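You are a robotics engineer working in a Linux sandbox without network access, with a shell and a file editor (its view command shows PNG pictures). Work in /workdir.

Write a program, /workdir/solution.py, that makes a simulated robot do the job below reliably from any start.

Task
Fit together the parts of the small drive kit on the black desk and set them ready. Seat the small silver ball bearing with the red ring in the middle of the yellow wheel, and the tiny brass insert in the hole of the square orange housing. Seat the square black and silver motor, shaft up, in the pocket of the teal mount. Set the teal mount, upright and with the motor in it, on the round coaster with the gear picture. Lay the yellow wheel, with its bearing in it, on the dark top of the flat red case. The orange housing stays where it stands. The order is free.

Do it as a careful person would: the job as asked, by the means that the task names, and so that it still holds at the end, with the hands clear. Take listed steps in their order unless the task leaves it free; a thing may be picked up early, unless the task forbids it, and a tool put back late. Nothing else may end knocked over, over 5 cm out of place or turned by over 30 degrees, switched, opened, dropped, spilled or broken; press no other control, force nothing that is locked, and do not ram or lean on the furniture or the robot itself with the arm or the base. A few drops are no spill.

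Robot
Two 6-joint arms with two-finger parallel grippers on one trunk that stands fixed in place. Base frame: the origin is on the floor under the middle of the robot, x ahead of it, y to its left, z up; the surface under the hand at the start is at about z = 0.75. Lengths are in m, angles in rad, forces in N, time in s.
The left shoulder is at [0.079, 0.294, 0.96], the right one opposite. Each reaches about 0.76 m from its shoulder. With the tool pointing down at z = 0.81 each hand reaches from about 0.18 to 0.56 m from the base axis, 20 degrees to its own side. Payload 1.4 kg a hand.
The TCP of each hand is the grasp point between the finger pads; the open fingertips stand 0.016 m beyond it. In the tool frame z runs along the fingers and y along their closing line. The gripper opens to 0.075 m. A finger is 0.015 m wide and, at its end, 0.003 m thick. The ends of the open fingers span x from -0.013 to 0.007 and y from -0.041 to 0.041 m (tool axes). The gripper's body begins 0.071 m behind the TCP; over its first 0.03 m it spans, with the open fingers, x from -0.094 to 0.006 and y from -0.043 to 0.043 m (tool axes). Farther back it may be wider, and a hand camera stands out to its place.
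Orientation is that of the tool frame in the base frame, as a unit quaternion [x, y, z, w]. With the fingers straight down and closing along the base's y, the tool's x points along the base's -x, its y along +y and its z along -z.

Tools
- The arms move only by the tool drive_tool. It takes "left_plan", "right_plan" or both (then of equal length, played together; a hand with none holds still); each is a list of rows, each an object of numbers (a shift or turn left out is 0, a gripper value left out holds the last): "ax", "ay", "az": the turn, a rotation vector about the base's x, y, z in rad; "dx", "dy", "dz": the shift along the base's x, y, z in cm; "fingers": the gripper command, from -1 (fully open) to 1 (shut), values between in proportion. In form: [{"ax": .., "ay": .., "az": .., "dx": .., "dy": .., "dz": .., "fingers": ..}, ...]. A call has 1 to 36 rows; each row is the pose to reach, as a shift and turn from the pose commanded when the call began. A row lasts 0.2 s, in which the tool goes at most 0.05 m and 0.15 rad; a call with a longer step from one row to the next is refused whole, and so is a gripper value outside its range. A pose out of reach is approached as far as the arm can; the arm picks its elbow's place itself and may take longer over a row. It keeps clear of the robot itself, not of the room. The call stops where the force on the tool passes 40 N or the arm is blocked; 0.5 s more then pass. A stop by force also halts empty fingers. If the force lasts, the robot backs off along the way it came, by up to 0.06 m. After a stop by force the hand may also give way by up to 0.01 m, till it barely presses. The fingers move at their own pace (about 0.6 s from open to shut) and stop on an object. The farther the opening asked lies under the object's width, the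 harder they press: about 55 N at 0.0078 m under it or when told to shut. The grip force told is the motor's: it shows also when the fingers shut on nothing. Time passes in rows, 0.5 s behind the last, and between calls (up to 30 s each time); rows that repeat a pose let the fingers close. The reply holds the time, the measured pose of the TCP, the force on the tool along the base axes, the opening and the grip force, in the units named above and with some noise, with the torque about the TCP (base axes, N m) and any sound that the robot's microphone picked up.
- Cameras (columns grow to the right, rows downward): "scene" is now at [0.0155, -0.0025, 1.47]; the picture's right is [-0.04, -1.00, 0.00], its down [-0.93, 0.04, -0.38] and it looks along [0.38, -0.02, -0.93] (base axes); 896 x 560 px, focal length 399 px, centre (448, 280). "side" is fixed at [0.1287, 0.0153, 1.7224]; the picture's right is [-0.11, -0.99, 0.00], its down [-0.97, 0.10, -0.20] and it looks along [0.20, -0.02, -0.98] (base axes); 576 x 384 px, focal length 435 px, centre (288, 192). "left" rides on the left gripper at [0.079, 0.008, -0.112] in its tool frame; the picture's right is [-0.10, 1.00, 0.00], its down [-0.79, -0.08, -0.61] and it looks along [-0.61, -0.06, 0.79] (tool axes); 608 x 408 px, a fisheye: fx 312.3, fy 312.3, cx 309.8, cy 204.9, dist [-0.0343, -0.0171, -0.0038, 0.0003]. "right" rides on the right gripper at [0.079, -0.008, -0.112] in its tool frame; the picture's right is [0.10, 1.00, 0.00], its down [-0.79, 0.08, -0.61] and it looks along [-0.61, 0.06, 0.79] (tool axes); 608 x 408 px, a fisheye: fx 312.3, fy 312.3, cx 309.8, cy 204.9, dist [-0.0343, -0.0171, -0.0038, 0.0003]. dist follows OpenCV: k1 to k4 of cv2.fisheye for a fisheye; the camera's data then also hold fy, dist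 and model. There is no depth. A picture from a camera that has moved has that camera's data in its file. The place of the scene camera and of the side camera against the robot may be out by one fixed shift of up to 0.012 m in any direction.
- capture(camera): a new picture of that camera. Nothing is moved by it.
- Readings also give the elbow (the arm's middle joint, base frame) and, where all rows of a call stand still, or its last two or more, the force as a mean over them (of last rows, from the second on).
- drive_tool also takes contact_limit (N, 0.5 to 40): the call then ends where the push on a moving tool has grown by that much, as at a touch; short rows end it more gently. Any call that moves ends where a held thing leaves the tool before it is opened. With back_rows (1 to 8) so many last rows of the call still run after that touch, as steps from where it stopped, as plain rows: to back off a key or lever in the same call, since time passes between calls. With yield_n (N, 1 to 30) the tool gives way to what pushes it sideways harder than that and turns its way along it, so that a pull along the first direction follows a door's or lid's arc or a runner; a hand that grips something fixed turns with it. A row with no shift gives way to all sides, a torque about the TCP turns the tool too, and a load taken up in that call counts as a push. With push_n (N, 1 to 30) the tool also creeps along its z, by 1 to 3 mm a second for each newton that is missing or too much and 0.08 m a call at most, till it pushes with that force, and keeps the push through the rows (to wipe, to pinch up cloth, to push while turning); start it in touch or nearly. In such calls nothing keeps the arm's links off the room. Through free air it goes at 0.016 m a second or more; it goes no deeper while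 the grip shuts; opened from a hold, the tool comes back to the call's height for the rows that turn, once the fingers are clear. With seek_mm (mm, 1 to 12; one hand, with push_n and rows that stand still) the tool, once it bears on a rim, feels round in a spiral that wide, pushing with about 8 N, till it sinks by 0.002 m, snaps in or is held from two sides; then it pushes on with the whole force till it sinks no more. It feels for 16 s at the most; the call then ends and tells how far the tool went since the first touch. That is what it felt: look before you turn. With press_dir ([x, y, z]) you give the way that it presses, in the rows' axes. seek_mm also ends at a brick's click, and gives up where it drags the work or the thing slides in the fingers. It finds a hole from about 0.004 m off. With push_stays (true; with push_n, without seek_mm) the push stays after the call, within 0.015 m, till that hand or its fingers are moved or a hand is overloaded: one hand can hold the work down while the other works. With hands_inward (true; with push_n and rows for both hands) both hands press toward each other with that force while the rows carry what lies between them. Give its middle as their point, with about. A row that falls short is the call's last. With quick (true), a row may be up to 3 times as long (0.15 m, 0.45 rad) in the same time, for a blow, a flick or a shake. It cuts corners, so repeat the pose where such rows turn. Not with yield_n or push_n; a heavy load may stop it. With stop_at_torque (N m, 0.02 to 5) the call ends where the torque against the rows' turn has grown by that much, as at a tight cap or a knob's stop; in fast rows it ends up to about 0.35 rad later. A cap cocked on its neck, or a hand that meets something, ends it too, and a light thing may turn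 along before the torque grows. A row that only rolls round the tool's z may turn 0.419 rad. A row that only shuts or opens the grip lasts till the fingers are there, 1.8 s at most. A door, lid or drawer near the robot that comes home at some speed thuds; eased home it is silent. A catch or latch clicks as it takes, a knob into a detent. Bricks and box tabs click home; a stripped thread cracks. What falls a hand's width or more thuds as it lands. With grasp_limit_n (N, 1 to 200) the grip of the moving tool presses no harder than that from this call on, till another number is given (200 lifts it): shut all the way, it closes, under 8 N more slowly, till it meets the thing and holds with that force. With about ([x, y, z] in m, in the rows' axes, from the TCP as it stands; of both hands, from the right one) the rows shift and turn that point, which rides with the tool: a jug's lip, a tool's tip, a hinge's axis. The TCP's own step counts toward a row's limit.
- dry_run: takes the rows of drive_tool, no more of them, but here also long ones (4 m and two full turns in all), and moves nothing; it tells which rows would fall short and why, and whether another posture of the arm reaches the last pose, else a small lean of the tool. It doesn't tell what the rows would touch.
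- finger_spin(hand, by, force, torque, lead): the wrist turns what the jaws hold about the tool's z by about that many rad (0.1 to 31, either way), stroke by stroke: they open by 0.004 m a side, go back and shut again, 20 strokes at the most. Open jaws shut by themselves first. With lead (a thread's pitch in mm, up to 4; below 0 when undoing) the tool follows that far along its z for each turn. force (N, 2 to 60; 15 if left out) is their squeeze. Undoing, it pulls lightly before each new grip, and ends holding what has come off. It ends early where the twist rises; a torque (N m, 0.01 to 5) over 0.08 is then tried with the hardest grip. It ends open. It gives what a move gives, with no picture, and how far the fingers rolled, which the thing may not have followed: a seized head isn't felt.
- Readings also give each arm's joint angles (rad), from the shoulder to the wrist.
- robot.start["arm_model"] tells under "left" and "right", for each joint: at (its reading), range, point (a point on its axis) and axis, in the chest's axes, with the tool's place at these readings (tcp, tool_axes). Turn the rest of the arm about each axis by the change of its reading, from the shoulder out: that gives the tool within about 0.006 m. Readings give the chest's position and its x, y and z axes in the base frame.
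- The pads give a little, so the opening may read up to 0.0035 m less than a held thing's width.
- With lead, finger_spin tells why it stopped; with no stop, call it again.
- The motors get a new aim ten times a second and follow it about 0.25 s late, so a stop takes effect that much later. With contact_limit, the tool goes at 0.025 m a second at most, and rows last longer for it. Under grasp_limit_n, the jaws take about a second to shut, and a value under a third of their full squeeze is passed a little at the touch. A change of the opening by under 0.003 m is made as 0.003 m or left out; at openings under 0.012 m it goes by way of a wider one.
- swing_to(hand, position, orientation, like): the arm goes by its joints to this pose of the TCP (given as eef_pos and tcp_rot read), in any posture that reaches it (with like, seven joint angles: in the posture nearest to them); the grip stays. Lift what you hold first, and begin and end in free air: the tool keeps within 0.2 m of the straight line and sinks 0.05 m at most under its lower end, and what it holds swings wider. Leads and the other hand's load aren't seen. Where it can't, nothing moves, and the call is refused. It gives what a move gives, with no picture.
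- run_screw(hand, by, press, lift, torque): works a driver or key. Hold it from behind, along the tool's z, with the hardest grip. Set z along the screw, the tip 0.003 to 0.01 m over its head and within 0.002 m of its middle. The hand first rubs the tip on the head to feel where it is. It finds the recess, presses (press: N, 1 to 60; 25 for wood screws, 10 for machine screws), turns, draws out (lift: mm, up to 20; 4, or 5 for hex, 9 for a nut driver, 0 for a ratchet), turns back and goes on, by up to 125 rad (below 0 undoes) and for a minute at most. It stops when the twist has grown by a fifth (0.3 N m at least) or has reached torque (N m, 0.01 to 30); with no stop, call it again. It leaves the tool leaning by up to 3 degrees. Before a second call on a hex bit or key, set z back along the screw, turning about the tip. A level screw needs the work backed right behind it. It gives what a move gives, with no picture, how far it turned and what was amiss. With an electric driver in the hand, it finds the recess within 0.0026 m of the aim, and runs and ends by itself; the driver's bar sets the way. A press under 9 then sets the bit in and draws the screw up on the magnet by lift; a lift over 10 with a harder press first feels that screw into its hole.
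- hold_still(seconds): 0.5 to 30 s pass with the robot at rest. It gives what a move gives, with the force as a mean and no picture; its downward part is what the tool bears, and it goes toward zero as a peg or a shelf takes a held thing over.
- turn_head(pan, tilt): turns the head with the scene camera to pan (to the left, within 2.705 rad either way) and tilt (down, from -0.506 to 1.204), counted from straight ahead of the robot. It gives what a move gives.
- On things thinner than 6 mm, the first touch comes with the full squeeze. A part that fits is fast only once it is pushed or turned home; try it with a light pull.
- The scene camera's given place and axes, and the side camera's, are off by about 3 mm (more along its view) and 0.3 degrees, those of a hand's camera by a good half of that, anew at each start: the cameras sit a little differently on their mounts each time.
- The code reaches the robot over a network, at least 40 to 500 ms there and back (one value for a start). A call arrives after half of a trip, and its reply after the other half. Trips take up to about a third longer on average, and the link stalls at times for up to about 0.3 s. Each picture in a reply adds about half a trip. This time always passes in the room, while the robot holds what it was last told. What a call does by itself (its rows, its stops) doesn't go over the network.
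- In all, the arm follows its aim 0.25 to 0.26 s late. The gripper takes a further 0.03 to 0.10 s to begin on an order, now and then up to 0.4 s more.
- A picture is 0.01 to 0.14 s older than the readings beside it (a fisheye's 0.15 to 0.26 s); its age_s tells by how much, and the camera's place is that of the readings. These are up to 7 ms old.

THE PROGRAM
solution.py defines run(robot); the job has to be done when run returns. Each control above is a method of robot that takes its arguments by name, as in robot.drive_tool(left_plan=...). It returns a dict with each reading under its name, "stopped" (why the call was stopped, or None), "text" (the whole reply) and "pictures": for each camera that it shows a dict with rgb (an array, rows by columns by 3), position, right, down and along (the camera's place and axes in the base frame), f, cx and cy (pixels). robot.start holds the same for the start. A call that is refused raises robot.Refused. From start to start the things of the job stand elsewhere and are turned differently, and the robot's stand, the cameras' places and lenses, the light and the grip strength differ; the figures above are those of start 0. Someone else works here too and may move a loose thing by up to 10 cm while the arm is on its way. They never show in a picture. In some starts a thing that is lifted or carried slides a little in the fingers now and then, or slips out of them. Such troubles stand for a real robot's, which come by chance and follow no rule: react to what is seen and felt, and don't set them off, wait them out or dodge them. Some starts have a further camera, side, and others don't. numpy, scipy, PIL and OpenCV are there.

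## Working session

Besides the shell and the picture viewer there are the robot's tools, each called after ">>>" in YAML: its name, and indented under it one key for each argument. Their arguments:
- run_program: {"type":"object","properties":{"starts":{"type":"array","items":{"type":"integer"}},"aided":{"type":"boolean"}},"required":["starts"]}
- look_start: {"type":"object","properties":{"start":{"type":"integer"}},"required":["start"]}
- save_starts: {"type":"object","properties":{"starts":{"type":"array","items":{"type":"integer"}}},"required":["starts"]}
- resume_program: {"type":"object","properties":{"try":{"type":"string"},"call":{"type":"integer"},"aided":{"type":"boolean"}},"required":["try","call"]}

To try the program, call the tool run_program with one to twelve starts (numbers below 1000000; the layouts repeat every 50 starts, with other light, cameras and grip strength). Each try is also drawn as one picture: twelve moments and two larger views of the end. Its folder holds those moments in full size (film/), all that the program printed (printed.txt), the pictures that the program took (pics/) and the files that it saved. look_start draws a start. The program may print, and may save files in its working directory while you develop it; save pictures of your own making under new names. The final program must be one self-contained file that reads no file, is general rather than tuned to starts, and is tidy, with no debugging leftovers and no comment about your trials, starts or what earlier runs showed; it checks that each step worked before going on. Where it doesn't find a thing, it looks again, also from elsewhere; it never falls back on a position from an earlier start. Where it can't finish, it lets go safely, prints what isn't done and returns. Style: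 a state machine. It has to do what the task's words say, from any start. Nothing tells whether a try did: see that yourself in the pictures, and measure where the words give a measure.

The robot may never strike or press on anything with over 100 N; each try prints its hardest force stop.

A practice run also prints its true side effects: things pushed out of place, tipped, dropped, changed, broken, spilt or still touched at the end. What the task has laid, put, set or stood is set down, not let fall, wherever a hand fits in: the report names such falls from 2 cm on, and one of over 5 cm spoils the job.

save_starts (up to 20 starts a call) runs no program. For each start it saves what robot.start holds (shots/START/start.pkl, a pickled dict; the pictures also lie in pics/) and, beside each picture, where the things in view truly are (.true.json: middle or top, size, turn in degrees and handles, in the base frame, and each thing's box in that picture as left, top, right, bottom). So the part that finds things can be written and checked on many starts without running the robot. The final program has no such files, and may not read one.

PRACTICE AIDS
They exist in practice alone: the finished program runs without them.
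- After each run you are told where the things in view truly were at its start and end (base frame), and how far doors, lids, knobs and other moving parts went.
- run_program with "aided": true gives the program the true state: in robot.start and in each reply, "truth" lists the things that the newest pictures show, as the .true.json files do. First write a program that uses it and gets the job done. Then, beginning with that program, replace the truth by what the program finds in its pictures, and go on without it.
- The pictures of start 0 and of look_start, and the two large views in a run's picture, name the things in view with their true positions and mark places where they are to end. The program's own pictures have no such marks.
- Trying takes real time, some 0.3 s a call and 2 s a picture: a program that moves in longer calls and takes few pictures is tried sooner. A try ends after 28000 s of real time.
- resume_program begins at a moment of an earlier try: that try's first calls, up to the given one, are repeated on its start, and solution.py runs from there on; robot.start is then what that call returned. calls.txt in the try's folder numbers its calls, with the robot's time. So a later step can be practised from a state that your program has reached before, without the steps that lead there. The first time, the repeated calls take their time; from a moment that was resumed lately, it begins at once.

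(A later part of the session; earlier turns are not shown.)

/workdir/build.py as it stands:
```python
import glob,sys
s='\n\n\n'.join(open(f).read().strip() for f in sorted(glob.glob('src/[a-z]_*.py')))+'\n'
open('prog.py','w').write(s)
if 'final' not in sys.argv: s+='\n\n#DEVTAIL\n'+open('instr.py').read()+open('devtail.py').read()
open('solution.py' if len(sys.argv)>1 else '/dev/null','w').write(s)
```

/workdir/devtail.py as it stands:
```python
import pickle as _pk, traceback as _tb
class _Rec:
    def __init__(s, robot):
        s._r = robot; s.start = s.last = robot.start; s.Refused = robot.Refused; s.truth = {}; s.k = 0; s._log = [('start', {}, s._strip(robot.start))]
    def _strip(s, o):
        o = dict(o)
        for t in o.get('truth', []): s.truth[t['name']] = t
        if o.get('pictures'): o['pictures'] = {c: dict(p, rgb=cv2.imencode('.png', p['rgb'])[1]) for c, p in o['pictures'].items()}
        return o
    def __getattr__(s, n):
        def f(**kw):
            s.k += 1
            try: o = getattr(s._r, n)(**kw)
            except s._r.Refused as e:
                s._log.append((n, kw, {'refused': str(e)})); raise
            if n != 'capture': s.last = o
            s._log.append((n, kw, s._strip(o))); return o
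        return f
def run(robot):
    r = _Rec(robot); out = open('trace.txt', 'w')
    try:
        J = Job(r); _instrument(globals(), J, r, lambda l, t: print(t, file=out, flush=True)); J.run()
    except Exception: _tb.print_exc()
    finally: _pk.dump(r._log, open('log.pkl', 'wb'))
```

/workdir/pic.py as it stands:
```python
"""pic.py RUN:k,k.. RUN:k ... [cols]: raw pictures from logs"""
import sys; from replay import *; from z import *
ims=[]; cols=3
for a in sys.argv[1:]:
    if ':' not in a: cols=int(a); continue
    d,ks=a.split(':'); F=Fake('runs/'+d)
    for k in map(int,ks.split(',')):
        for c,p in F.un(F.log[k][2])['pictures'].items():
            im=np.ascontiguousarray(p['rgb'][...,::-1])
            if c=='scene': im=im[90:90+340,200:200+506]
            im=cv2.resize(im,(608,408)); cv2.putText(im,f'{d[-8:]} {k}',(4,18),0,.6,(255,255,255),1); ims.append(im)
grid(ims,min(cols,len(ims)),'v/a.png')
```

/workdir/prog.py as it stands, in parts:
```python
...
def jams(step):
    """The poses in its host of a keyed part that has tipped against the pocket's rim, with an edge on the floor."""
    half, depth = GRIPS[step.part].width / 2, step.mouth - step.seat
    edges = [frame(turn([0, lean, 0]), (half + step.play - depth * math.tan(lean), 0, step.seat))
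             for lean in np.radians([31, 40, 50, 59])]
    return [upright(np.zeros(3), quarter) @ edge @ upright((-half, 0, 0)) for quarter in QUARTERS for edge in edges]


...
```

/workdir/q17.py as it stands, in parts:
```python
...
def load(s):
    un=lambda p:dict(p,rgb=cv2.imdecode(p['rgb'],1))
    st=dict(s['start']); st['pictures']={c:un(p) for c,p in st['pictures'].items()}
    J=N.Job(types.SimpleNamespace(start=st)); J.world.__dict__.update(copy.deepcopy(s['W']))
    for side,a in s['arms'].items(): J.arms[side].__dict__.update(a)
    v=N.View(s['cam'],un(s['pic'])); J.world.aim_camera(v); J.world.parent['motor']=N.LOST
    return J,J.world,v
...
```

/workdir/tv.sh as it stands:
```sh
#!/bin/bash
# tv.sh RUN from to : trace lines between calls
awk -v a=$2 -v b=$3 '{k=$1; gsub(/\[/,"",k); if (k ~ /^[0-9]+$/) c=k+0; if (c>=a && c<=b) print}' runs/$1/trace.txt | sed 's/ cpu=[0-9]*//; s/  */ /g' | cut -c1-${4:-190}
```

```bash
cd /workdir && export OMP_NUM_THREADS=1 OPENBLAS_NUM_THREADS=1; ./tv.sh 029_start107 53 60 150; python - <<'E'
import pickle
L=pickle.load(open('runs/029_start107/log.pkl','rb'))
for k in (57,58): print(k,L[k][0],len(L[k][1].get('right_plan',[])),L[k][2].get('stopped'),L[k][2]['right_gripper_width'],L[k][2]['text'][:300])
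E
timeout 100 python pic.py 029_start107:30,32,56,61,63 029_start120:35
```

```text
 53 grip [0.0] went [0.3 0.5 -0.3] F[-0.1 0.4 -0.5] w 41.8
 54 right coa mou cas bea mot | p-h [11.2 -0.6 17.0] lean [-34.1 0.8] yaw -2.5 in [-9.2 0.7 38.0] w 41.8 TRUE [-7.0 -0.6 12.0]
 55 follow n5 err [-1.5 -1.2 -1.1] went [-1.6 -1.2 13.0] F[-0.1 -0.5 -4.5] w 41.8
[55 t=102] carry motor
 56 right coa mou cas bea mot | p-h [10.0 -1.4 29.4] lean [-33.8 0.6] yaw -1.9 in [-9.2 0.9 38.0] w 41.8 TRUE [-8.0 -0.8 24.0]
 58 follow STOPPED left the tool
[58 t=106] recover motor
[58 t=106] seek motor
 59 grip [62.0] went [0.1 -0.0 0.1] F[-0.2 -0.3 -0.1] w 61.6
 60 grip [75.0] went [0.1 -0.1 0.0] F[-0.6 0.5 1.3] w 74.5
57 drive_tool 3 None 0.0418 clock: 103.8
left_eef_pos: [0.2487, 0.4203, 0.9809]
left_tcp_rot: [0.0, 1.0, 0.004, 0.0]
left_wrist_force: [0.3, 0.5, 0.4]
left_moment: [0.02, 0.03, 0.06]
left_gripper_width: 0.0749
left_grasp_force: 0.1
left_joint angles: [-0.471, -0.042, 0.0, 1.864, 1.316, 1.58, -0.471]
left_elbow: [0.068, 0.3041,
58 drive_tool 2 stopped in row 2 (right hand): the held thing left the tool; the commanded pose is now the measured one 0.0 clock: 105.9
left_eef_pos: [0.2485, 0.4203, 0.9809]
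left_tcp_rot: [0.0, 1.0, 0.004, -0.001]
left_wrist_force: [-0.1, -0.2, 0.0]
left_moment: [-0.03, 0.03, -0.01]
left_gripper_width: 0.0749
left_grasp_force: 0.1
left_joint angles: [-0.471, -0.042, 0.0, 1.864, 1.318, 1.58, -0.471]
left_elbow: [0.068, 
```

View /workdir/v/a.png

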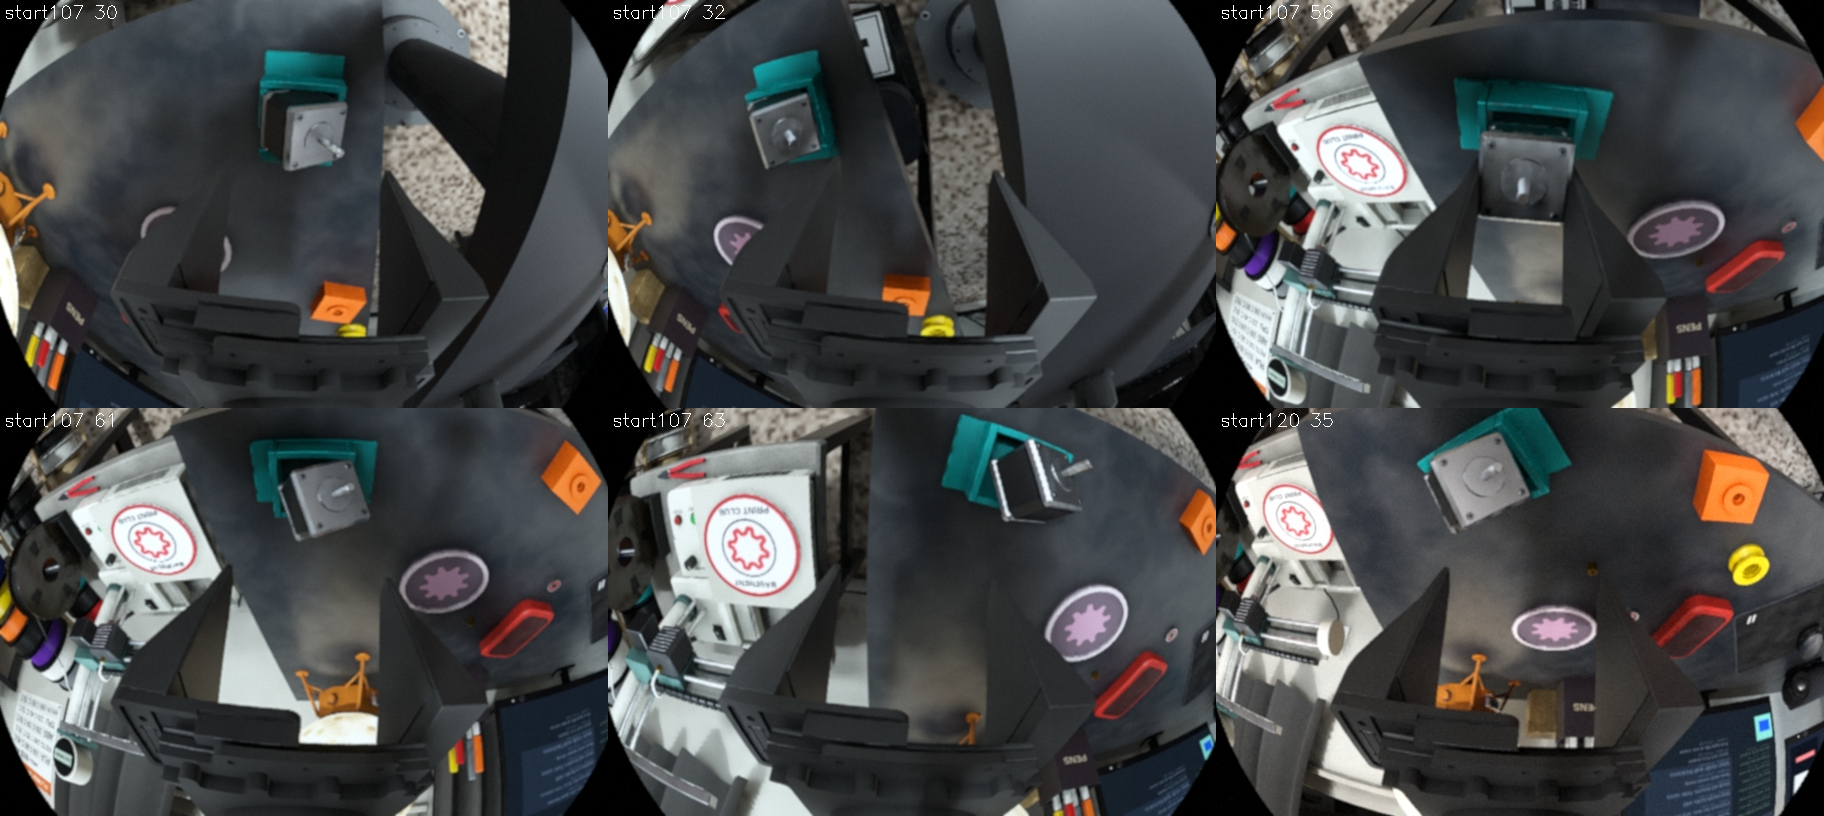

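```bash
cd /workdir && cp -r src src_030 && python build.py dev
```

```text
(no output)
```

>>> run_program:
  starts: [52,54,55,61,65,69,70,72,76,77,78,88]
  aided: true

```text
start 52: the program ran to its end; ended at 427 s after 251 calls; force stops 0; side effects: none; picture: runs/030_start52/film.png
truly, at the start (base frame, m): ball bearing middle [0.513, 0.125, 0.753], turned 58.0 degrees; idler wheel middle [0.366, 0.089, 0.758], turned 97.0 degrees; threaded insert middle [0.517, -0.023, 0.754], turned 117.0 degrees; sensor housing middle [0.506, -0.099, 0.762], turned -98.0 degrees; stepper motor middle [0.493, -0.178, 0.78], turned -122.0 degrees; motor mount middle [0.465, 0.014, 0.762], turned 92.0 degrees; coaster middle [0.6, -0.07, 0.754], turned 0.0 degrees; memory card case middle [0.637, 0.087, 0.76], turned -179.0 degrees; mouse mat middle [0.532, 0.37, 0.751], turned -48.0 degrees; computer mouse middle [0.57, 0.41, 0.771], turned -40.0 degrees
truly, at the end (base frame, m): ball bearing middle [0.639, 0.088, 0.786], turned 0.0 degrees; idler wheel middle [0.639, 0.088, 0.778], turned 129.0 degrees; threaded insert middle [0.51, -0.098, 0.774], turned 147.0 degrees; sensor housing middle [0.508, -0.098, 0.762], turned -97.0 degrees; stepper motor middle [0.604, -0.069, 0.793], turned 105.0 degrees; motor mount middle [0.602, -0.069, 0.77], turned 15.0 degrees; coaster middle [0.6, -0.07, 0.754], turned 0.0 degrees; memory card case middle [0.637, 0.087, 0.76], turned -179.0 degrees; keyboard enter key middle [0.342, 0.658, 0.772], slid to -0.0 (shut 0.0, open 0.002); keyboard space key middle [0.2, 0.719, 0.772], slid to -0.0 (shut 0.0, open 0.002); keyboard middle [0.272, 0.71, 0.762], turned -41.0 degrees; mouse mat middle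 [0.532, 0.37, 0.751], turned -48.0 degrees; computer mouse middle [0.57, 0.41, 0.771], turned -40.0 degrees; small printer print head middle [0.61, -0.555, 0.778], slid to 0.0 (shut -0.135, open 0.005)
truly, parts that move: keyboard enter key slides from 0 (shut) to 2 (open) mm: -0 at the start, -0 to -0 on the way, -0 at the end; keyboard escape key slides from 0 (shut) to 2 (open) mm: -0 at the start, -0 to -0 on the way, -0 at the end; keyboard space key slides from 0 (shut) to 2 (open) mm: -0 at the start, -0 to -0 on the way, -0 at the end; small printer print head slides from -135 (shut) to 5 (open) mm: 0 at the start, 0 to 0 on the way, 0 at the end; moon lamp power button slides from 0 (shut) to 2 (open) mm: -0 at the start, -0 to -0 on the way, -0 at the end; upright monitor power button slides from 0 (shut) to 2 (open) mm: -0 at the start, -0 to -0 on the way, -0 at the end; small printer bed slides from -10 (shut) to 120 (open) mm: -0 at the start, -0 to -0 on the way, -0 at the end
The kit is fitted together and set ready.

start 54: the program ran to its end; ended at 366 s after 210 calls; force stops 0; side effects: none; picture: runs/030_start54/film.png
truly, at the start (base frame, m): ball bearing middle [0.455, 0.153, 0.753], turned 84.0 degrees; idler wheel middle [0.383, 0.109, 0.758], turned 103.0 degrees; threaded insert middle [0.42, 0.17, 0.754], turned 179.0 degrees; sensor housing middle [0.495, 0.008, 0.762], turned -136.0 degrees; stepper motor middle [0.506, -0.074, 0.78], turned 91.0 degrees; motor mount middle [0.378, 0.013, 0.762], turned 70.0 degrees; coaster middle [0.6, -0.02, 0.754], turned 0.0 degrees; memory card case middle [0.63, 0.106, 0.76], turned -149.0 degrees; mouse mat middle [0.532, 0.42, 0.751], turned -48.0 degrees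; computer mouse middle [0.57, 0.46, 0.771], turned -40.0 degrees
truly, at the end (base frame, m): ball bearing middle [0.633, 0.106, 0.786], turned 161.0 degrees; idler wheel middle [0.633, 0.105, 0.778], turned 178.0 degrees; threaded insert middle [0.497, 0.007, 0.774], turned 61.0 degrees; sensor housing middle [0.496, 0.008, 0.762], turned -136.0 degrees; stepper motor middle [0.604, -0.017, 0.793], turned 120.0 degrees; motor mount middle [0.602, -0.018, 0.77], turned 30.0 degrees; coaster middle [0.6, -0.02, 0.754], turned 0.0 degrees; memory card case middle [0.63, 0.106, 0.76], turned -149.0 degrees; keyboard enter key middle [0.342, 0.708, 0.772], slid to -0.0 (shut 0.0, open 0.002); mouse mat middle [0.532, 0.42, 0.751], turned -48.0 degrees; computer mouse middle [0.57, 0.46, 0.771], turned -40.0 degrees; keyboard escape key middle [0.368, 0.738, 0.772], slid to -0.0 (shut 0.0, open 0.002); keyboard space key middle [0.2, 0.769, 0.772], slid to -0.0 (shut 0.0, open 0.002); keyboard middle [0.272, 0.76, 0.762], turned -41.0 degrees; small printer print head middle [0.61, -0.505, 0.778], slid to 0.0 (shut -0.135, open 0.005); small printer arm middle [0.631, -0.51, 0.777], slid to -0.0003 (shut -0.112, open 0.08)
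truly, parts that move: keyboard enter key slides from 0 (shut) to 2 (open) mm: -0 at the start, -0 to -0 on the way, -0 at the end; keyboard escape key slides from 0 (shut) to 2 (open) mm: -0 at the start, -0 to -0 on the way, -0 at the end; keyboard space key slides from 0 (shut) to 2 (open) mm: -0 at the start, -0 to -0 on the way, -0 at the end; small printer print head slides from -135 (shut) to 5 (open) mm: 0 at the start, 0 to 0 on the way, 0 at the end; small printer arm slides from -112 (shut) to 80 (open) mm: -0.3 at the start, -0.3 to -0.3 on the way, -0.3 at the end; upright monitor power button slides from 0 (shut) to 2 (open) mm: -0 at the start, -0 to -0 on the way, -0 at the end; moon lamp power button slides from 0 (shut) to 2 (open) mm: -0 at the start, -0 to -0 on the way, -0 at the end
The kit is fitted together and set ready.

start 55: the program ran to its end; ended at 415 s after 303 calls; force stops 0; side effects: none; picture: runs/030_start55/film.png
truly, at the start (base frame, m): ball bearing middle [0.488, 0.166, 0.753], turned -82.0 degrees; idler wheel middle [0.416, 0.115, 0.758], turned 45.0 degrees; threaded insert middle [0.506, 0.123, 0.754], turned 58.0 degrees; sensor housing middle [0.496, -0.041, 0.762], turned -7.0 degrees; stepper motor middle [0.365, -0.163, 0.78], turned -171.0 degrees; motor mount middle [0.399, -0.011, 0.762], turned 176.0 degrees; coaster middle [0.6, -0.02, 0.754], turned 0.0 degrees; memory card case middle [0.621, 0.128, 0.76], turned 73.0 degrees; keyboard enter key middle [0.342, 0.708, 0.772], slid to -0.0 (shut 0.0, open 0.002); keyboard escape key middle [0.368, 0.738, 0.772], slid to -0.0 (shut 0.0, open 0.002); keyboard space key middle [0.2, 0.769, 0.772], slid to -0.0 (shut 0.0, open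 0.002); keyboard middle [0.272, 0.76, 0.762], turned -41.0 degrees; mouse mat middle [0.532, 0.42, 0.751], turned -48.0 degrees; computer mouse middle [0.57, 0.46, 0.771], turned -40.0 degrees; keyboard shift key middle [0.133, 0.828, 0.772], slid to -0.0 (shut 0.0, open 0.002)
truly, at the end (base frame, m): ball bearing middle [0.623, 0.127, 0.786], turned -112.0 degrees; idler wheel middle [0.623, 0.127, 0.778], turned 75.0 degrees; threaded insert middle [0.503, -0.046, 0.774], turned 25.0 degrees; sensor housing middle [0.502, -0.045, 0.762], turned -7.0 degrees; stepper motor middle [0.603, -0.019, 0.793], turned -148.0 degrees; motor mount middle [0.604, -0.019, 0.77], turned -150.0 degrees; coaster middle [0.6, -0.02, 0.754], turned 0.0 degrees; memory card case middle [0.621, 0.128, 0.76], turned 73.0 degrees; mouse mat middle [0.532, 0.42, 0.751], turned -48.0 degrees; keyboard enter key middle [0.342, 0.708, 0.772], slid to -0.0 (shut 0.0, open 0.002); computer mouse middle [0.57, 0.46, 0.771], turned -40.0 degrees; keyboard escape key middle [0.368, 0.738, 0.772], slid to -0.0 (shut 0.0, open 0.002); keyboard space key middle [0.2, 0.769, 0.772], slid to -0.0 (shut 0.0, open 0.002); keyboard middle [0.272, 0.76, 0.762], turned -41.0 degrees; small printer print head middle [0.61, -0.505, 0.778], slid to 0.0 (shut -0.135, open 0.005); small printer arm middle [0.631, -0.51, 0.777], slid to -0.0003 (shut -0.112, open 0.08)
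truly, parts that move: keyboard enter key slides from 0 (shut) to 2 (open) mm: -0 at the start, -0 to -0 on the way, -0 at the end; keyboard escape key slides from 0 (shut) to 2 (open) mm: -0 at the start, -0 to -0 on the way, -0 at the end; keyboard space key slides from 0 (shut) to 2 (open) mm: -0 at the start, -0 to -0 on the way, -0 at the end; keyboard shift key slides from 0 (shut) to 2 (open) mm: -0 at the start, -0 to -0 on the way, -0 at the end; small printer print head slides from -135 (shut) to 5 (open) mm: 0 at the start, 0 to 0 on the way, 0 at the end; small printer arm slides from -112 (shut) to 80 (open) mm: -0.3 at the start, -0.3 to -0.3 on the way, -0.3 at the end; upright monitor power button slides from 0 (shut) to 2 (open) mm: -0 at the start, -0 to -0 on the way, -0 at the end; moon lamp power button slides from 0 (shut) to 2 (open) mm: -0 at the start, -0 to -0 on the way, -0 at the end
The kit is fitted together and set ready.

start 61: the program ran to its end; ended at 336 s after 226 calls; force stops 0; side effects: none; picture: runs/030_start61/film.png
truly, at the start (base frame, m): ball bearing middle [0.541, 0.202, 0.753], turned -95.0 degrees; idler wheel middle [0.46, 0.221, 0.758], turned 25.0 degrees; sensor housing middle [0.376, 0.121, 0.762], turned 85.0 degrees; stepper motor middle [0.373, -0.145, 0.78], turned 69.0 degrees; motor mount middle [0.41, -0.026, 0.762], turned -16.0 degrees; coaster middle [0.542, -0.071, 0.754], turned -63.0 degrees; memory card case middle [0.635, 0.159, 0.76], turned -78.0 degrees; keyboard enter key middle [0.342, 0.758, 0.772], slid to -0.0 (shut 0.0, open 0.002); keyboard escape key middle [0.368, 0.788, 0.772], slid to -0.0 (shut 0.0, open 0.002); mouse mat middle [0.532, 0.47,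 0.751], turned -48.0 degrees; keyboard space key middle [0.2, 0.819, 0.772], slid to -0.0 (shut 0.0, open 0.002); keyboard middle [0.272, 0.81, 0.762], turned -41.0 degrees; computer mouse middle [0.57, 0.51, 0.771], turned -40.0 degrees
truly, at the end (base frame, m): ball bearing middle [0.635, 0.158, 0.786], turned -19.0 degrees; idler wheel middle [0.637, 0.158, 0.778], turned 12.0 degrees; threaded insert middle [0.382, 0.116, 0.774], turned -19.0 degrees; sensor housing middle [0.382, 0.118, 0.762], turned 85.0 degrees; stepper motor middle [0.544, -0.071, 0.793], turned 120.0 degrees; motor mount middle [0.545, -0.071, 0.77], turned 30.0 degrees; coaster middle [0.542, -0.071, 0.754], turned -63.0 degrees; memory card case middle [0.635, 0.159, 0.76], turned -78.0 degrees; mouse mat middle [0.532, 0.47, 0.751], turned -48.0 degrees; computer mouse middle [0.57, 0.51, 0.771], turned -40.0 degrees; keyboard enter key middle [0.342, 0.758, 0.772], slid to -0.0 (shut 0.0, open 0.002); small printer print head middle [0.61, -0.455, 0.778], slid to 0.0 (shut -0.135, open 0.005); small printer arm middle [0.631, -0.46, 0.777], slid to -0.0003 (shut -0.112, open 0.08); keyboard escape key middle [0.368, 0.788, 0.772], slid to -0.0 (shut 0.0, open 0.002)
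truly, parts that move: keyboard enter key slides from 0 (shut) to 2 (open) mm: -0 at the start, -0 to -0 on the way, -0 at the end; keyboard escape key slides from 0 (shut) to 2 (open) mm: -0 at the start, -0 to -0 on the way, -0 at the end; keyboard space key slides from 0 (shut) to 2 (open) mm: -0 at the start, -0 to -0 on the way, -0 at the end; small printer print head slides from -135 (shut) to 5 (open) mm: 0 at the start, 0 to 0 on the way, 0 at the end; small printer arm slides from -112 (shut) to 80 (open) mm: -0.3 at the start, -0.3 to -0.3 on the way, -0.3 at the end; upright monitor power button slides from 0 (shut) to 2 (open) mm: -0 at the start, -0 to -0 on the way, -0 at the end; moon lamp power button slides from 0 (shut) to 2 (open) mm: -0 at the start, -0 to -0 on the way, -0 at the end; small printer bed slides from -10 (shut) to 120 (open) mm: -0 at the start, -0 to -0 on the way, -0 at the end
The kit is fitted together and set ready.

start 65: the program ran to its end; ended at 461 s after 269 calls; force stops 0; side effects: none; picture: runs/030_start65/film.png
truly, at the start (base frame, m): ball bearing middle [0.486, 0.02, 0.753], turned -160.0 degrees; idler wheel middle [0.405, 0.08, 0.758], turned -109.0 degrees; threaded insert middle [0.508, 0.131, 0.754], turned 22.0 degrees; sensor housing middle [0.392, -0.014, 0.762], turned 73.0 degrees; stepper motor middle [0.485, -0.089, 0.78], turned -154.0 degrees; motor mount middle [0.474, -0.216, 0.762], turned 65.0 degrees; coaster middle [0.6, -0.07, 0.754], turned 0.0 degrees; memory card case middle [0.643, 0.081, 0.76], turned -8.0 degrees; moon lamp middle [0.785, -0.185, 0.893], turned -60.0 degrees
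truly, at the end (base frame, m): ball bearing middle [0.647, 0.081, 0.786], turned -41.0 degrees; idler wheel middle [0.647, 0.081, 0.778], turned -80.0 degrees; threaded insert middle [0.392, -0.015, 0.774], turned 23.0 degrees; sensor housing middle [0.392, -0.014, 0.762], turned 73.0 degrees; stepper motor middle [0.603, -0.067, 0.793], turned -166.0 degrees; motor mount middle [0.602, -0.068, 0.77], turned 14.0 degrees; coaster middle [0.6, -0.07, 0.754], turned 0.0 degrees; memory card case middle [0.643, 0.081, 0.76], turned -8.0 degrees; keyboard enter key middle [0.342, 0.658, 0.772], slid to -0.0 (shut 0.0, open 0.002); keyboard escape key middle [0.368, 0.688, 0.772], slid to -0.0 (shut 0.0, open 0.002); mouse mat middle [0.532, 0.37, 0.751], turned -48.0 degrees; keyboard middle [0.272, 0.71, 0.762], turned -41.0 degrees; keyboard space key middle [0.2, 0.719, 0.772], slid to -0.0 (shut 0.0, open 0.002); computer mouse middle [0.57, 0.41, 0.771], turned -40.0 degrees; small printer print head middle [0.61, -0.555, 0.778], slid to 0.0 (shut -0.135, open 0.005); keyboard shift key middle [0.133, 0.778, 0.772], slid to -0.0 (shut 0.0, open 0.002)
truly, parts that move: keyboard enter key slides from 0 (shut) to 2 (open) mm: -0 at the start, -0 to -0 on the way, -0 at the end; keyboard escape key slides from 0 (shut) to 2 (open) mm: -0 at the start, -0 to -0 on the way, -0 at the end; keyboard space key slides from 0 (shut) to 2 (open) mm: -0 at the start, -0 to -0 on the way, -0 at the end; small printer print head slides from -135 (shut) to 5 (open) mm: 0 at the start, 0 to 0 on the way, 0 at the end; upright monitor power button slides from 0 (shut) to 2 (open) mm: -0 at the start, -0 to -0 on the way, -0 at the end; moon lamp power button slides from 0 (shut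) to 2 (open) mm: -0 at the start, -0 to -0 on the way, -0 at the end; small printer bed slides from -10 (shut) to 120 (open) mm: -0 at the start, -0 to -0 on the way, -0 at the end; small printer arm slides from -112 (shut) to 80 (open) mm: -0.3 at the start, -0.3 to -0.3 on the way, -0.3 at the end
The kit is fitted together and set ready.

start 69: the program ran to its end; ended at 404 s after 293 calls; force stops 0; side effects: none; picture: runs/030_start69/film.png
truly, at the start (base frame, m): ball bearing middle [0.518, 0.058, 0.753], turned -34.0 degrees; idler wheel middle [0.382, 0.12, 0.758], turned -172.0 degrees; threaded insert middle [0.457, -0.024, 0.754], turned -48.0 degrees; sensor housing middle [0.375, 0.004, 0.762], turned 26.0 degrees; stepper motor middle [0.499, -0.111, 0.78], turned 154.0 degrees; motor mount middle [0.391, -0.167, 0.762], turned 83.0 degrees; coaster middle [0.6, -0.07, 0.754], turned 0.0 degrees; memory card case middle [0.644, 0.077, 0.76], turned -86.0 degrees; mouse mat middle [0.532, 0.37, 0.751], turned -48.0 degrees; computer mouse middle [0.57, 0.41, 0.771], turned -40.0 degrees
truly, at the end (base frame, m): ball bearing middle [0.649, 0.076, 0.786], turned 26.0 degrees; idler wheel middle [0.648, 0.077, 0.778], turned -142.0 degrees; threaded insert middle [0.376, 0.004, 0.774], turned 27.0 degrees; sensor housing middle [0.375, 0.004, 0.762], turned 26.0 degrees; stepper motor middle [0.603, -0.069, 0.793], turned 105.0 degrees; motor mount middle [0.602, -0.068, 0.77], turned 15.0 degrees; coaster middle [0.6, -0.07, 0.754], turned 0.0 degrees; memory card case middle [0.644, 0.077, 0.76], turned -86.0 degrees; keyboard enter key middle [0.342, 0.658, 0.772], slid to -0.0 (shut 0.0, open 0.002);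 keyboard escape key middle [0.368, 0.688, 0.772], slid to -0.0 (shut 0.0, open 0.002); keyboard middle [0.272, 0.71, 0.762], turned -41.0 degrees; keyboard space key middle [0.2, 0.719, 0.772], slid to -0.0 (shut 0.0, open 0.002); mouse mat middle [0.532, 0.37, 0.751], turned -48.0 degrees; computer mouse middle [0.57, 0.41, 0.771], turned -40.0 degrees; keyboard shift key middle [0.133, 0.778, 0.772], slid to -0.0 (shut 0.0, open 0.002); small printer print head middle [0.61, -0.555, 0.778], slid to 0.0 (shut -0.135, open 0.005)
truly, parts that move: keyboard enter key slides from 0 (shut) to 2 (open) mm: -0 at the start, -0 to -0 on the way, -0 at the end; keyboard escape key slides from 0 (shut) to 2 (open) mm: -0 at the start, -0 to -0 on the way, -0 at the end; keyboard space key slides from 0 (shut) to 2 (open) mm: -0 at the start, -0 to -0 on the way, -0 at the end; keyboard shift key slides from 0 (shut) to 2 (open) mm: -0 at the start, -0 to -0 on the way, -0 at the end; small printer print head slides from -135 (shut) to 5 (open) mm: 0 at the start, 0 to 0 on the way, 0 at the end; upright monitor power button slides from 0 (shut) to 2 (open) mm: -0 at the start, -0 to -0 on the way, -0 at the end; moon lamp power button slides from 0 (shut) to 2 (open) mm: -0 at the start, -0 to -0 on the way, -0 at the end
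The kit is fitted together and set ready.

start 70: the program ran to its end; ended at 303 s after 215 calls; force stops 0; side effects: none; picture: runs/030_start70/film.png
truly, at the start (base frame, m): ball bearing middle [0.557, 0.108, 0.753], turned -84.0 degrees; idler wheel middle [0.442, 0.203, 0.758], turned -83.0 degrees; sensor housing middle [0.367, 0.126, 0.762], turned -166.0 degrees; stepper motor middle [0.486, -0.068, 0.78], turned 50.0 degrees; motor mount middle [0.387, -0.046, 0.762], turned 126.0 degrees; coaster middle [0.6, 0.03, 0.754], turned 0.0 degrees; memory card case middle [0.57, 0.197, 0.76], turned 177.0 degrees; mouse mat middle [0.532, 0.47, 0.751], turned -48.0 degrees; computer mouse middle [0.57, 0.51, 0.771], turned -40.0 degrees
truly, at the end (base frame, m): ball bearing middle [0.571, 0.197, 0.786], turned 142.0 degrees; idler wheel middle [0.571, 0.197, 0.778], turned 159.0 degrees; threaded insert middle [0.367, 0.125, 0.774], turned 75.0 degrees; sensor housing middle [0.367, 0.126, 0.762], turned -166.0 degrees; stepper motor middle [0.601, 0.029, 0.793], turned 150.0 degrees; motor mount middle [0.602, 0.029, 0.77], turned 150.0 degrees; coaster middle [0.6, 0.03, 0.754], turned 0.0 degrees; memory card case middle [0.57, 0.197, 0.76], turned 177.0 degrees; mouse mat middle [0.532, 0.47, 0.751], turned -48.0 degrees; computer mouse middle [0.57, 0.51, 0.771], turned -40.0 degrees; small printer print head middle [0.61, -0.455, 0.778], slid to 0.0 (shut -0.135, open 0.005); keyboard enter key middle [0.342, 0.758, 0.772], slid to -0.0 (shut 0.0, open 0.002); small printer arm middle [0.631, -0.46, 0.777], slid to -0.0003 (shut -0.112, open 0.08); keyboard escape key middle [0.368, 0.788, 0.772], slid to -0.0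 (shut 0.0, open 0.002)
truly, parts that move: keyboard enter key slides from 0 (shut) to 2 (open) mm: -0 at the start, -0 to -0 on the way, -0 at the end; keyboard escape key slides from 0 (shut) to 2 (open) mm: -0 at the start, -0 to -0 on the way, -0 at the end; small printer print head slides from -135 (shut) to 5 (open) mm: 0 at the start, 0 to 0 on the way, 0 at the end; small printer arm slides from -112 (shut) to 80 (open) mm: -0.3 at the start, -0.3 to -0.3 on the way, -0.3 at the end; moon lamp power button slides from 0 (shut) to 2 (open) mm: -0 at the start, -0 to -0 on the way, -0 at the end; upright monitor power button slides from 0 (shut) to 2 (open) mm: -0 at the start, -0 to -0 on the way, -0 at the end; small printer bed slides from -10 (shut) to 120 (open) mm: -0 at the start, -0 to -0 on the way, -0 at the end
The kit is fitted together and set ready.

start 72: the program ran to its end; ended at 413 s after 242 calls; force stops 0; side effects: none; picture: runs/030_start72/film.png
truly, at the start (base frame, m): ball bearing middle [0.52, -0.008, 0.753], turned -59.0 degrees; idler wheel middle [0.487, 0.106, 0.758], turned -175.0 degrees; threaded insert middle [0.488, 0.044, 0.754], turned -89.0 degrees; sensor housing middle [0.399, 0.047, 0.762], turned 95.0 degrees; stepper motor middle [0.398, -0.227, 0.78], turned 54.0 degrees; motor mount middle [0.378, -0.113, 0.762], turned 73.0 degrees; coaster middle [0.6, -0.07, 0.754], turned 0.0 degrees; memory card case middle [0.62, 0.058, 0.76], turned -168.0 degrees; mouse mat middle [0.532, 0.37, 0.751], turned -48.0 degrees; computer mouse middle [0.57, 0.41, 0.771], turned -40.0 degrees
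truly, at the end (base frame, m): ball bearing middle [0.623, 0.057, 0.786], turned -29.0 degrees; idler wheel middle [0.622, 0.057, 0.778], turned -160.0 degrees; threaded insert middle [0.402, 0.048, 0.774], turned -13.0 degrees; sensor housing middle [0.402, 0.049, 0.762], turned 95.0 degrees; stepper motor middle [0.602, -0.069, 0.793], turned 15.0 degrees; motor mount middle [0.601, -0.069, 0.77], turned 16.0 degrees; coaster middle [0.6, -0.07, 0.754], turned 0.0 degrees; memory card case middle [0.62, 0.058, 0.76], turned -167.0 degrees; keyboard enter key middle [0.342, 0.658, 0.772], slid to -0.0 (shut 0.0, open 0.002); keyboard escape key middle [0.368, 0.688, 0.772], slid to -0.0 (shut 0.0, open 0.002); mouse mat middle [0.532, 0.37, 0.751], turned -48.0 degrees; keyboard middle [0.272, 0.71, 0.762], turned -41.0 degrees; keyboard space key middle [0.2, 0.719, 0.772], slid to -0.0 (shut 0.0, open 0.002); computer mouse middle [0.57, 0.41, 0.771], turned -40.0 degrees; small printer print head middle [0.61, -0.555, 0.778], slid to 0.0 (shut -0.135, open 0.005); keyboard shift key middle [0.133, 0.778, 0.772], slid to -0.0 (shut 0.0, open 0.002)
truly, parts that move: keyboard enter key slides from 0 (shut) to 2 (open) mm: -0 at the start, -0 to -0 on the way, -0 at the end; keyboard escape key slides from 0 (shut) to 2 (open) mm: -0 at the start, -0 to -0 on the way, -0 at the end; keyboard space key slides from 0 (shut) to 2 (open) mm: -0 at the start, -0 to -0 on the way, -0 at the end; keyboard shift key slides from 0 (shut) to 2 (open) mm: -0 at the start, -0 to -0 on the way, -0 at the end; small printer print head slides from -135 (shut) to 5 (open) mm: 0 at the start, 0 to 0 on the way, 0 at the end; moon lamp power button slides from 0 (shut) to 2 (open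) mm: -0 at the start, -0 to -0 on the way, -0 at the end; upright monitor power button slides from 0 (shut) to 2 (open) mm: -0 at the start, -0 to -0 on the way, -0 at the end; small printer bed slides from -10 (shut) to 120 (open) mm: -0 at the start, -0 to -0 on the way, -0 at the end
The kit is fitted together and set ready.

start 76: the program ran to its end; ended at 397 s after 263 calls; force stops 0; side effects: none; picture: runs/030_start76/film.png
truly, at the start (base frame, m): ball bearing middle [0.517, 0.182, 0.753], turned 4.0 degrees; idler wheel middle [0.397, 0.179, 0.758], turned -172.0 degrees; sensor housing middle [0.389, 0.093, 0.762], turned -118.0 degrees; stepper motor middle [0.513, -0.051, 0.78], turned -169.0 degrees; motor mount middle [0.398, -0.056, 0.762], turned -60.0 degrees; coaster middle [0.6, -0.02, 0.754], turned 0.0 degrees; memory card case middle [0.618, 0.101, 0.76], turned 167.0 degrees; keyboard enter key middle [0.342, 0.708, 0.772], slid to -0.0 (shut 0.0, open 0.002); keyboard escape key middle [0.368, 0.738, 0.772], slid to -0.0 (shut 0.0, open 0.002); keyboard space key middle [0.2, 0.769, 0.772], slid to -0.0 (shut 0.0, open 0.002); keyboard middle [0.272, 0.76, 0.762], turned -41.0 degrees; mouse mat middle [0.532, 0.42, 0.751], turned -48.0 degrees; computer mouse middle [0.57, 0.46, 0.771], turned -40.0 degrees; keyboard shift key middle [0.133, 0.828, 0.772], slid to -0.0 (shut 0.0, open 0.002)
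truly, at the end (base frame, m): ball bearing middle [0.62, 0.1, 0.786], turned -53.0 degrees; idler wheel middle [0.62, 0.101, 0.778], turned 175.0 degrees; threaded insert middle [0.392, 0.09, 0.774], turned 50.0 degrees; sensor housing middle [0.392, 0.091, 0.762], turned -118.0 degrees; stepper motor middle [0.605, -0.023, 0.793], turned -121.0 degrees; motor mount middle [0.607, -0.023, 0.77], turned -31.0 degrees; coaster middle [0.6, -0.02, 0.754], turned 0.0 degrees; memory card case middle [0.618, 0.101, 0.76], turned 167.0 degrees; mouse mat middle [0.532, 0.42, 0.751], turned -48.0 degrees; keyboard enter key middle [0.342, 0.708, 0.772], slid to -0.0 (shut 0.0, open 0.002); computer mouse middle [0.57, 0.46, 0.771], turned -40.0 degrees; keyboard escape key middle [0.368, 0.738, 0.772], slid to -0.0 (shut 0.0, open 0.002); keyboard middle [0.272, 0.76, 0.762], turned -41.0 degrees; small printer print head middle [0.61, -0.505, 0.778], slid to 0.0 (shut -0.135, open 0.005); small printer arm middle [0.631, -0.51, 0.777], slid to -0.0003 (shut -0.112, open 0.08)
truly, parts that move: keyboard enter key slides from 0 (shut) to 2 (open) mm: -0 at the start, -0 to -0 on the way, -0 at the end; keyboard escape key slides from 0 (shut) to 2 (open) mm: -0 at the start, -0 to -0 on the way, -0 at the end; keyboard space key slides from 0 (shut) to 2 (open) mm: -0 at the start, -0 to -0 on the way, -0 at the end; keyboard shift key slides from 0 (shut) to 2 (open) mm: -0 at the start, -0 to -0 on the way, -0 at the end; small printer print head slides from -135 (shut) to 5 (open) mm: 0 at the start, 0 to 0 on the way, 0 at the end; small printer arm slides from -112 (shut) to 80 (open) mm: -0.3 at the start, -0.3 to -0.3 on the way, -0.3 at the end; upright monitor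 power button slides from 0 (shut) to 2 (open) mm: -0 at the start, -0 to -0 on the way, -0 at the end; moon lamp power button slides from 0 (shut) to 2 (open) mm: -0 at the start, -0 to -0 on the way, -0 at the end
The kit is fitted together and set ready.

start 77: the program ran to its end; ended at 320 s after 221 calls; force stops 0; side effects: none; picture: runs/030_start77/film.png
truly, at the start (base frame, m): ball bearing middle [0.559, 0.063, 0.753], turned 78.0 degrees; idler wheel middle [0.458, 0.148, 0.758], turned 17.0 degrees; sensor housing middle [0.441, 0.072, 0.762], turned 25.0 degrees; stepper motor middle [0.4, -0.179, 0.78], turned 62.0 degrees; motor mount middle [0.433, -0.062, 0.762], turned 141.0 degrees; coaster middle [0.562, -0.06, 0.754], turned 75.0 degrees; memory card case middle [0.624, 0.132, 0.76], turned -95.0 degrees; mouse mat middle [0.532, 0.42, 0.751], turned -48.0 degrees
truly, at the end (base frame, m): ball bearing middle [0.628, 0.13, 0.786], turned 93.0 degrees; idler wheel middle [0.628, 0.13, 0.778], turned 49.0 degrees; threaded insert middle [0.443, 0.075, 0.774], turned -72.0 degrees; sensor housing middle [0.443, 0.076, 0.762], turned 25.0 degrees; stepper motor middle [0.563, -0.059, 0.793], turned 120.0 degrees; motor mount middle [0.564, -0.06, 0.77], turned -150.0 degrees; coaster middle [0.562, -0.06, 0.754], turned 75.0 degrees; memory card case middle [0.624, 0.132, 0.76], turned -95.0 degrees; mouse mat middle [0.532, 0.42, 0.751], turned -48.0 degrees; keyboard enter key middle [0.342, 0.708, 0.772], slid to -0.0 (shut 0.0, open 0.002); computer mouse middle [0.57, 0.46, 0.771], turned -40.0 degrees; keyboard escape key middle [0.368, 0.738, 0.772], slid to -0.0 (shut 0.0, open 0.002); keyboard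 middle [0.272, 0.76, 0.762], turned -41.0 degrees; keyboard space key middle [0.2, 0.769, 0.772], slid to -0.0 (shut 0.0, open 0.002); small printer print head middle [0.61, -0.505, 0.778], slid to 0.0 (shut -0.135, open 0.005); small printer arm middle [0.631, -0.51, 0.777], slid to -0.0003 (shut -0.112, open 0.08)
truly, parts that move: keyboard enter key slides from 0 (shut) to 2 (open) mm: -0 at the start, -0 to -0 on the way, -0 at the end; keyboard escape key slides from 0 (shut) to 2 (open) mm: -0 at the start, -0 to -0 on the way, -0 at the end; keyboard space key slides from 0 (shut) to 2 (open) mm: -0 at the start, -0 to -0 on the way, -0 at the end; small printer print head slides from -135 (shut) to 5 (open) mm: 0 at the start, 0 to 0 on the way, 0 at the end; small printer arm slides from -112 (shut) to 80 (open) mm: -0.3 at the start, -0.3 to -0.3 on the way, -0.3 at the end; upright monitor power button slides from 0 (shut) to 2 (open) mm: -0 at the start, -0 to -0 on the way, -0 at the end; moon lamp power button slides from 0 (shut) to 2 (open) mm: -0 at the start, -0 to -0 on the way, -0 at the end; small printer bed slides from -10 (shut) to 120 (open) mm: -0 at the start, -0 to -0 on the way, -0 at the end
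The kit is fitted together and set ready.

start 78: the program ran to its end; ended at 339 s after 217 calls; force stops 0; side effects: none; picture: runs/030_start78/film.png
truly, at the start (base frame, m): ball bearing middle [0.538, 0.123, 0.753], turned 105.0 degrees; idler wheel middle [0.361, 0.157, 0.758], turned 28.0 degrees; sensor housing middle [0.462, 0.074, 0.762], turned -63.0 degrees; stepper motor middle [0.499, -0.113, 0.78], turned -1.0 degrees; motor mount middle [0.39, -0.088, 0.762], turned 163.0 degrees; coaster middle [0.6, -0.02, 0.754], turned 0.0 degrees; memory card case middle [0.626, 0.126, 0.76], turned 69.0 degrees; mouse mat middle [0.532, 0.42, 0.751], turned -48.0 degrees
truly, at the end (base frame, m): ball bearing middle [0.629, 0.126, 0.786], turned 31.0 degrees; idler wheel middle [0.628, 0.126, 0.778], turned 58.0 degrees; threaded insert middle [0.46, 0.073, 0.774], turned 180.0 degrees; sensor housing middle [0.461, 0.073, 0.762], turned -63.0 degrees; stepper motor middle [0.603, -0.019, 0.793], turned 30.0 degrees; motor mount middle [0.604, -0.018, 0.77], turned -150.0 degrees; coaster middle [0.6, -0.02, 0.754], turned 0.0 degrees; memory card case middle [0.626, 0.126, 0.76], turned 69.0 degrees; mouse mat middle [0.532, 0.42, 0.751], turned -48.0 degrees; keyboard enter key middle [0.342, 0.708, 0.772], slid to -0.0 (shut 0.0, open 0.002); computer mouse middle [0.57, 0.46, 0.771], turned -40.0 degrees; keyboard escape key middle [0.368, 0.738, 0.772], slid to -0.0 (shut 0.0, open 0.002); keyboard space key middle [0.2, 0.769, 0.772], slid to -0.0 (shut 0.0, open 0.002); keyboard middle [0.272, 0.76, 0.762], turned -41.0 degrees; small printer print head middle [0.61, -0.505, 0.778], slid to 0.0 (shut -0.135,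 open 0.005); small printer arm middle [0.631, -0.51, 0.777], slid to -0.0003 (shut -0.112, open 0.08)
truly, parts that move: keyboard enter key slides from 0 (shut) to 2 (open) mm: -0 at the start, -0 to -0 on the way, -0 at the end; keyboard escape key slides from 0 (shut) to 2 (open) mm: -0 at the start, -0 to -0 on the way, -0 at the end; keyboard space key slides from 0 (shut) to 2 (open) mm: -0 at the start, -0 to -0 on the way, -0 at the end; small printer print head slides from -135 (shut) to 5 (open) mm: 0 at the start, 0 to 0 on the way, 0 at the end; small printer arm slides from -112 (shut) to 80 (open) mm: -0.3 at the start, -0.3 to -0.3 on the way, -0.3 at the end; moon lamp power button slides from 0 (shut) to 2 (open) mm: -0 at the start, -0 to -0 on the way, -0 at the end; upright monitor power button slides from 0 (shut) to 2 (open) mm: -0 at the start, -0 to -0 on the way, -0 at the end; small printer bed slides from -10 (shut) to 120 (open) mm: -0 at the start, -0 to -0 on the way, -0 at the end
The kit is fitted together and set ready.

start 88: the program ran to its end; ended at 405 s after 240 calls; force stops 0; side effects: none; picture: runs/030_start88/film.png
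truly, at the start (base frame, m): ball bearing middle [0.49, 0.056, 0.753], turned 19.0 degrees; idler wheel middle [0.426, 0.128, 0.758], turned 0.0 degrees; sensor housing middle [0.408, 0.0, 0.762], turned -12.0 degrees; stepper motor middle [0.574, -0.17, 0.78], turned -102.0 degrees; motor mount middle [0.482, -0.212, 0.762], turned -118.0 degrees; coaster middle [0.6, -0.07, 0.754], turned 0.0 degrees; memory card case middle [0.624, 0.086, 0.76], turned 84.0 degrees; mouse mat middle [0.532, 0.37, 0.751], turned -48.0 degrees; computer mouse middle [0.57, 0.41, 0.771], turned -40.0 degrees
truly, at the end (base frame, m): ball bearing middle [0.628, 0.085, 0.786], turned 139.0 degrees; idler wheel middle [0.628, 0.085, 0.778], turned 30.0 degrees; threaded insert middle [0.408, -0.001, 0.774], turned 18.0 degrees; sensor housing middle [0.407, -0.002, 0.762], turned -12.0 degrees; stepper motor middle [0.602, -0.071, 0.793], turned -150.0 degrees; motor mount middle [0.602, -0.069, 0.77], turned -150.0 degrees; coaster middle [0.6, -0.07, 0.754], turned 0.0 degrees; memory card case middle [0.624, 0.086, 0.76], turned 84.0 degrees; keyboard enter key middle [0.342, 0.658, 0.772], slid to -0.0 (shut 0.0, open 0.002); keyboard escape key middle [0.368, 0.688, 0.772], slid to -0.0 (shut 0.0, open 0.002); mouse mat middle [0.532, 0.37, 0.751], turned -48.0 degrees; keyboard middle [0.272, 0.71, 0.762], turned -41.0 degrees; keyboard space key middle [0.2, 0.719, 0.772], slid to -0.0 (shut 0.0, open 0.002); computer mouse middle [0.57, 0.41, 0.771], turned -40.0 degrees; keyboard shift key middle [0.133, 0.778, 0.772], slid to -0.0 (shut 0.0, open 0.002); small printer print head middle [0.61, -0.555, 0.778], slid to 0.0 (shut -0.135, open 0.005)
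truly, parts that move: keyboard enter key slides from 0 (shut) to 2 (open) mm: -0 at the start, -0 to -0 on the way, -0 at the end; keyboard escape key slides from 0 (shut) to 2 (open) mm: -0 at the start, -0 to -0 on the way, -0 at the end; small printer print head slides from -135 (shut) to 5 (open) mm: 0 at the start, 0 to 0 on the way, 0 at the end; keyboard space key slides from 0 (shut) to 2 (open) mm: -0 at the start, -0 to -0 on the way, -0 at the end; upright monitor power button slides from 0 (shut) to 2 (open) mm: -0 at the start, -0 to -0 on the way, -0 at the end; moon lamp power button slides from 0 (shut) to 2 (open) mm: -0 at the start, -0 to -0 on the way, -0 at the end; keyboard shift key slides from 0 (shut) to 2 (open) mm: -0 at the start, -0 to -0 on the way, -0 at the end; small printer bed slides from -10 (shut) to 120 (open) mm: -0 at the start, -0 to -0 on the way, -0 at the end
The kit is fitted together and set ready.
```

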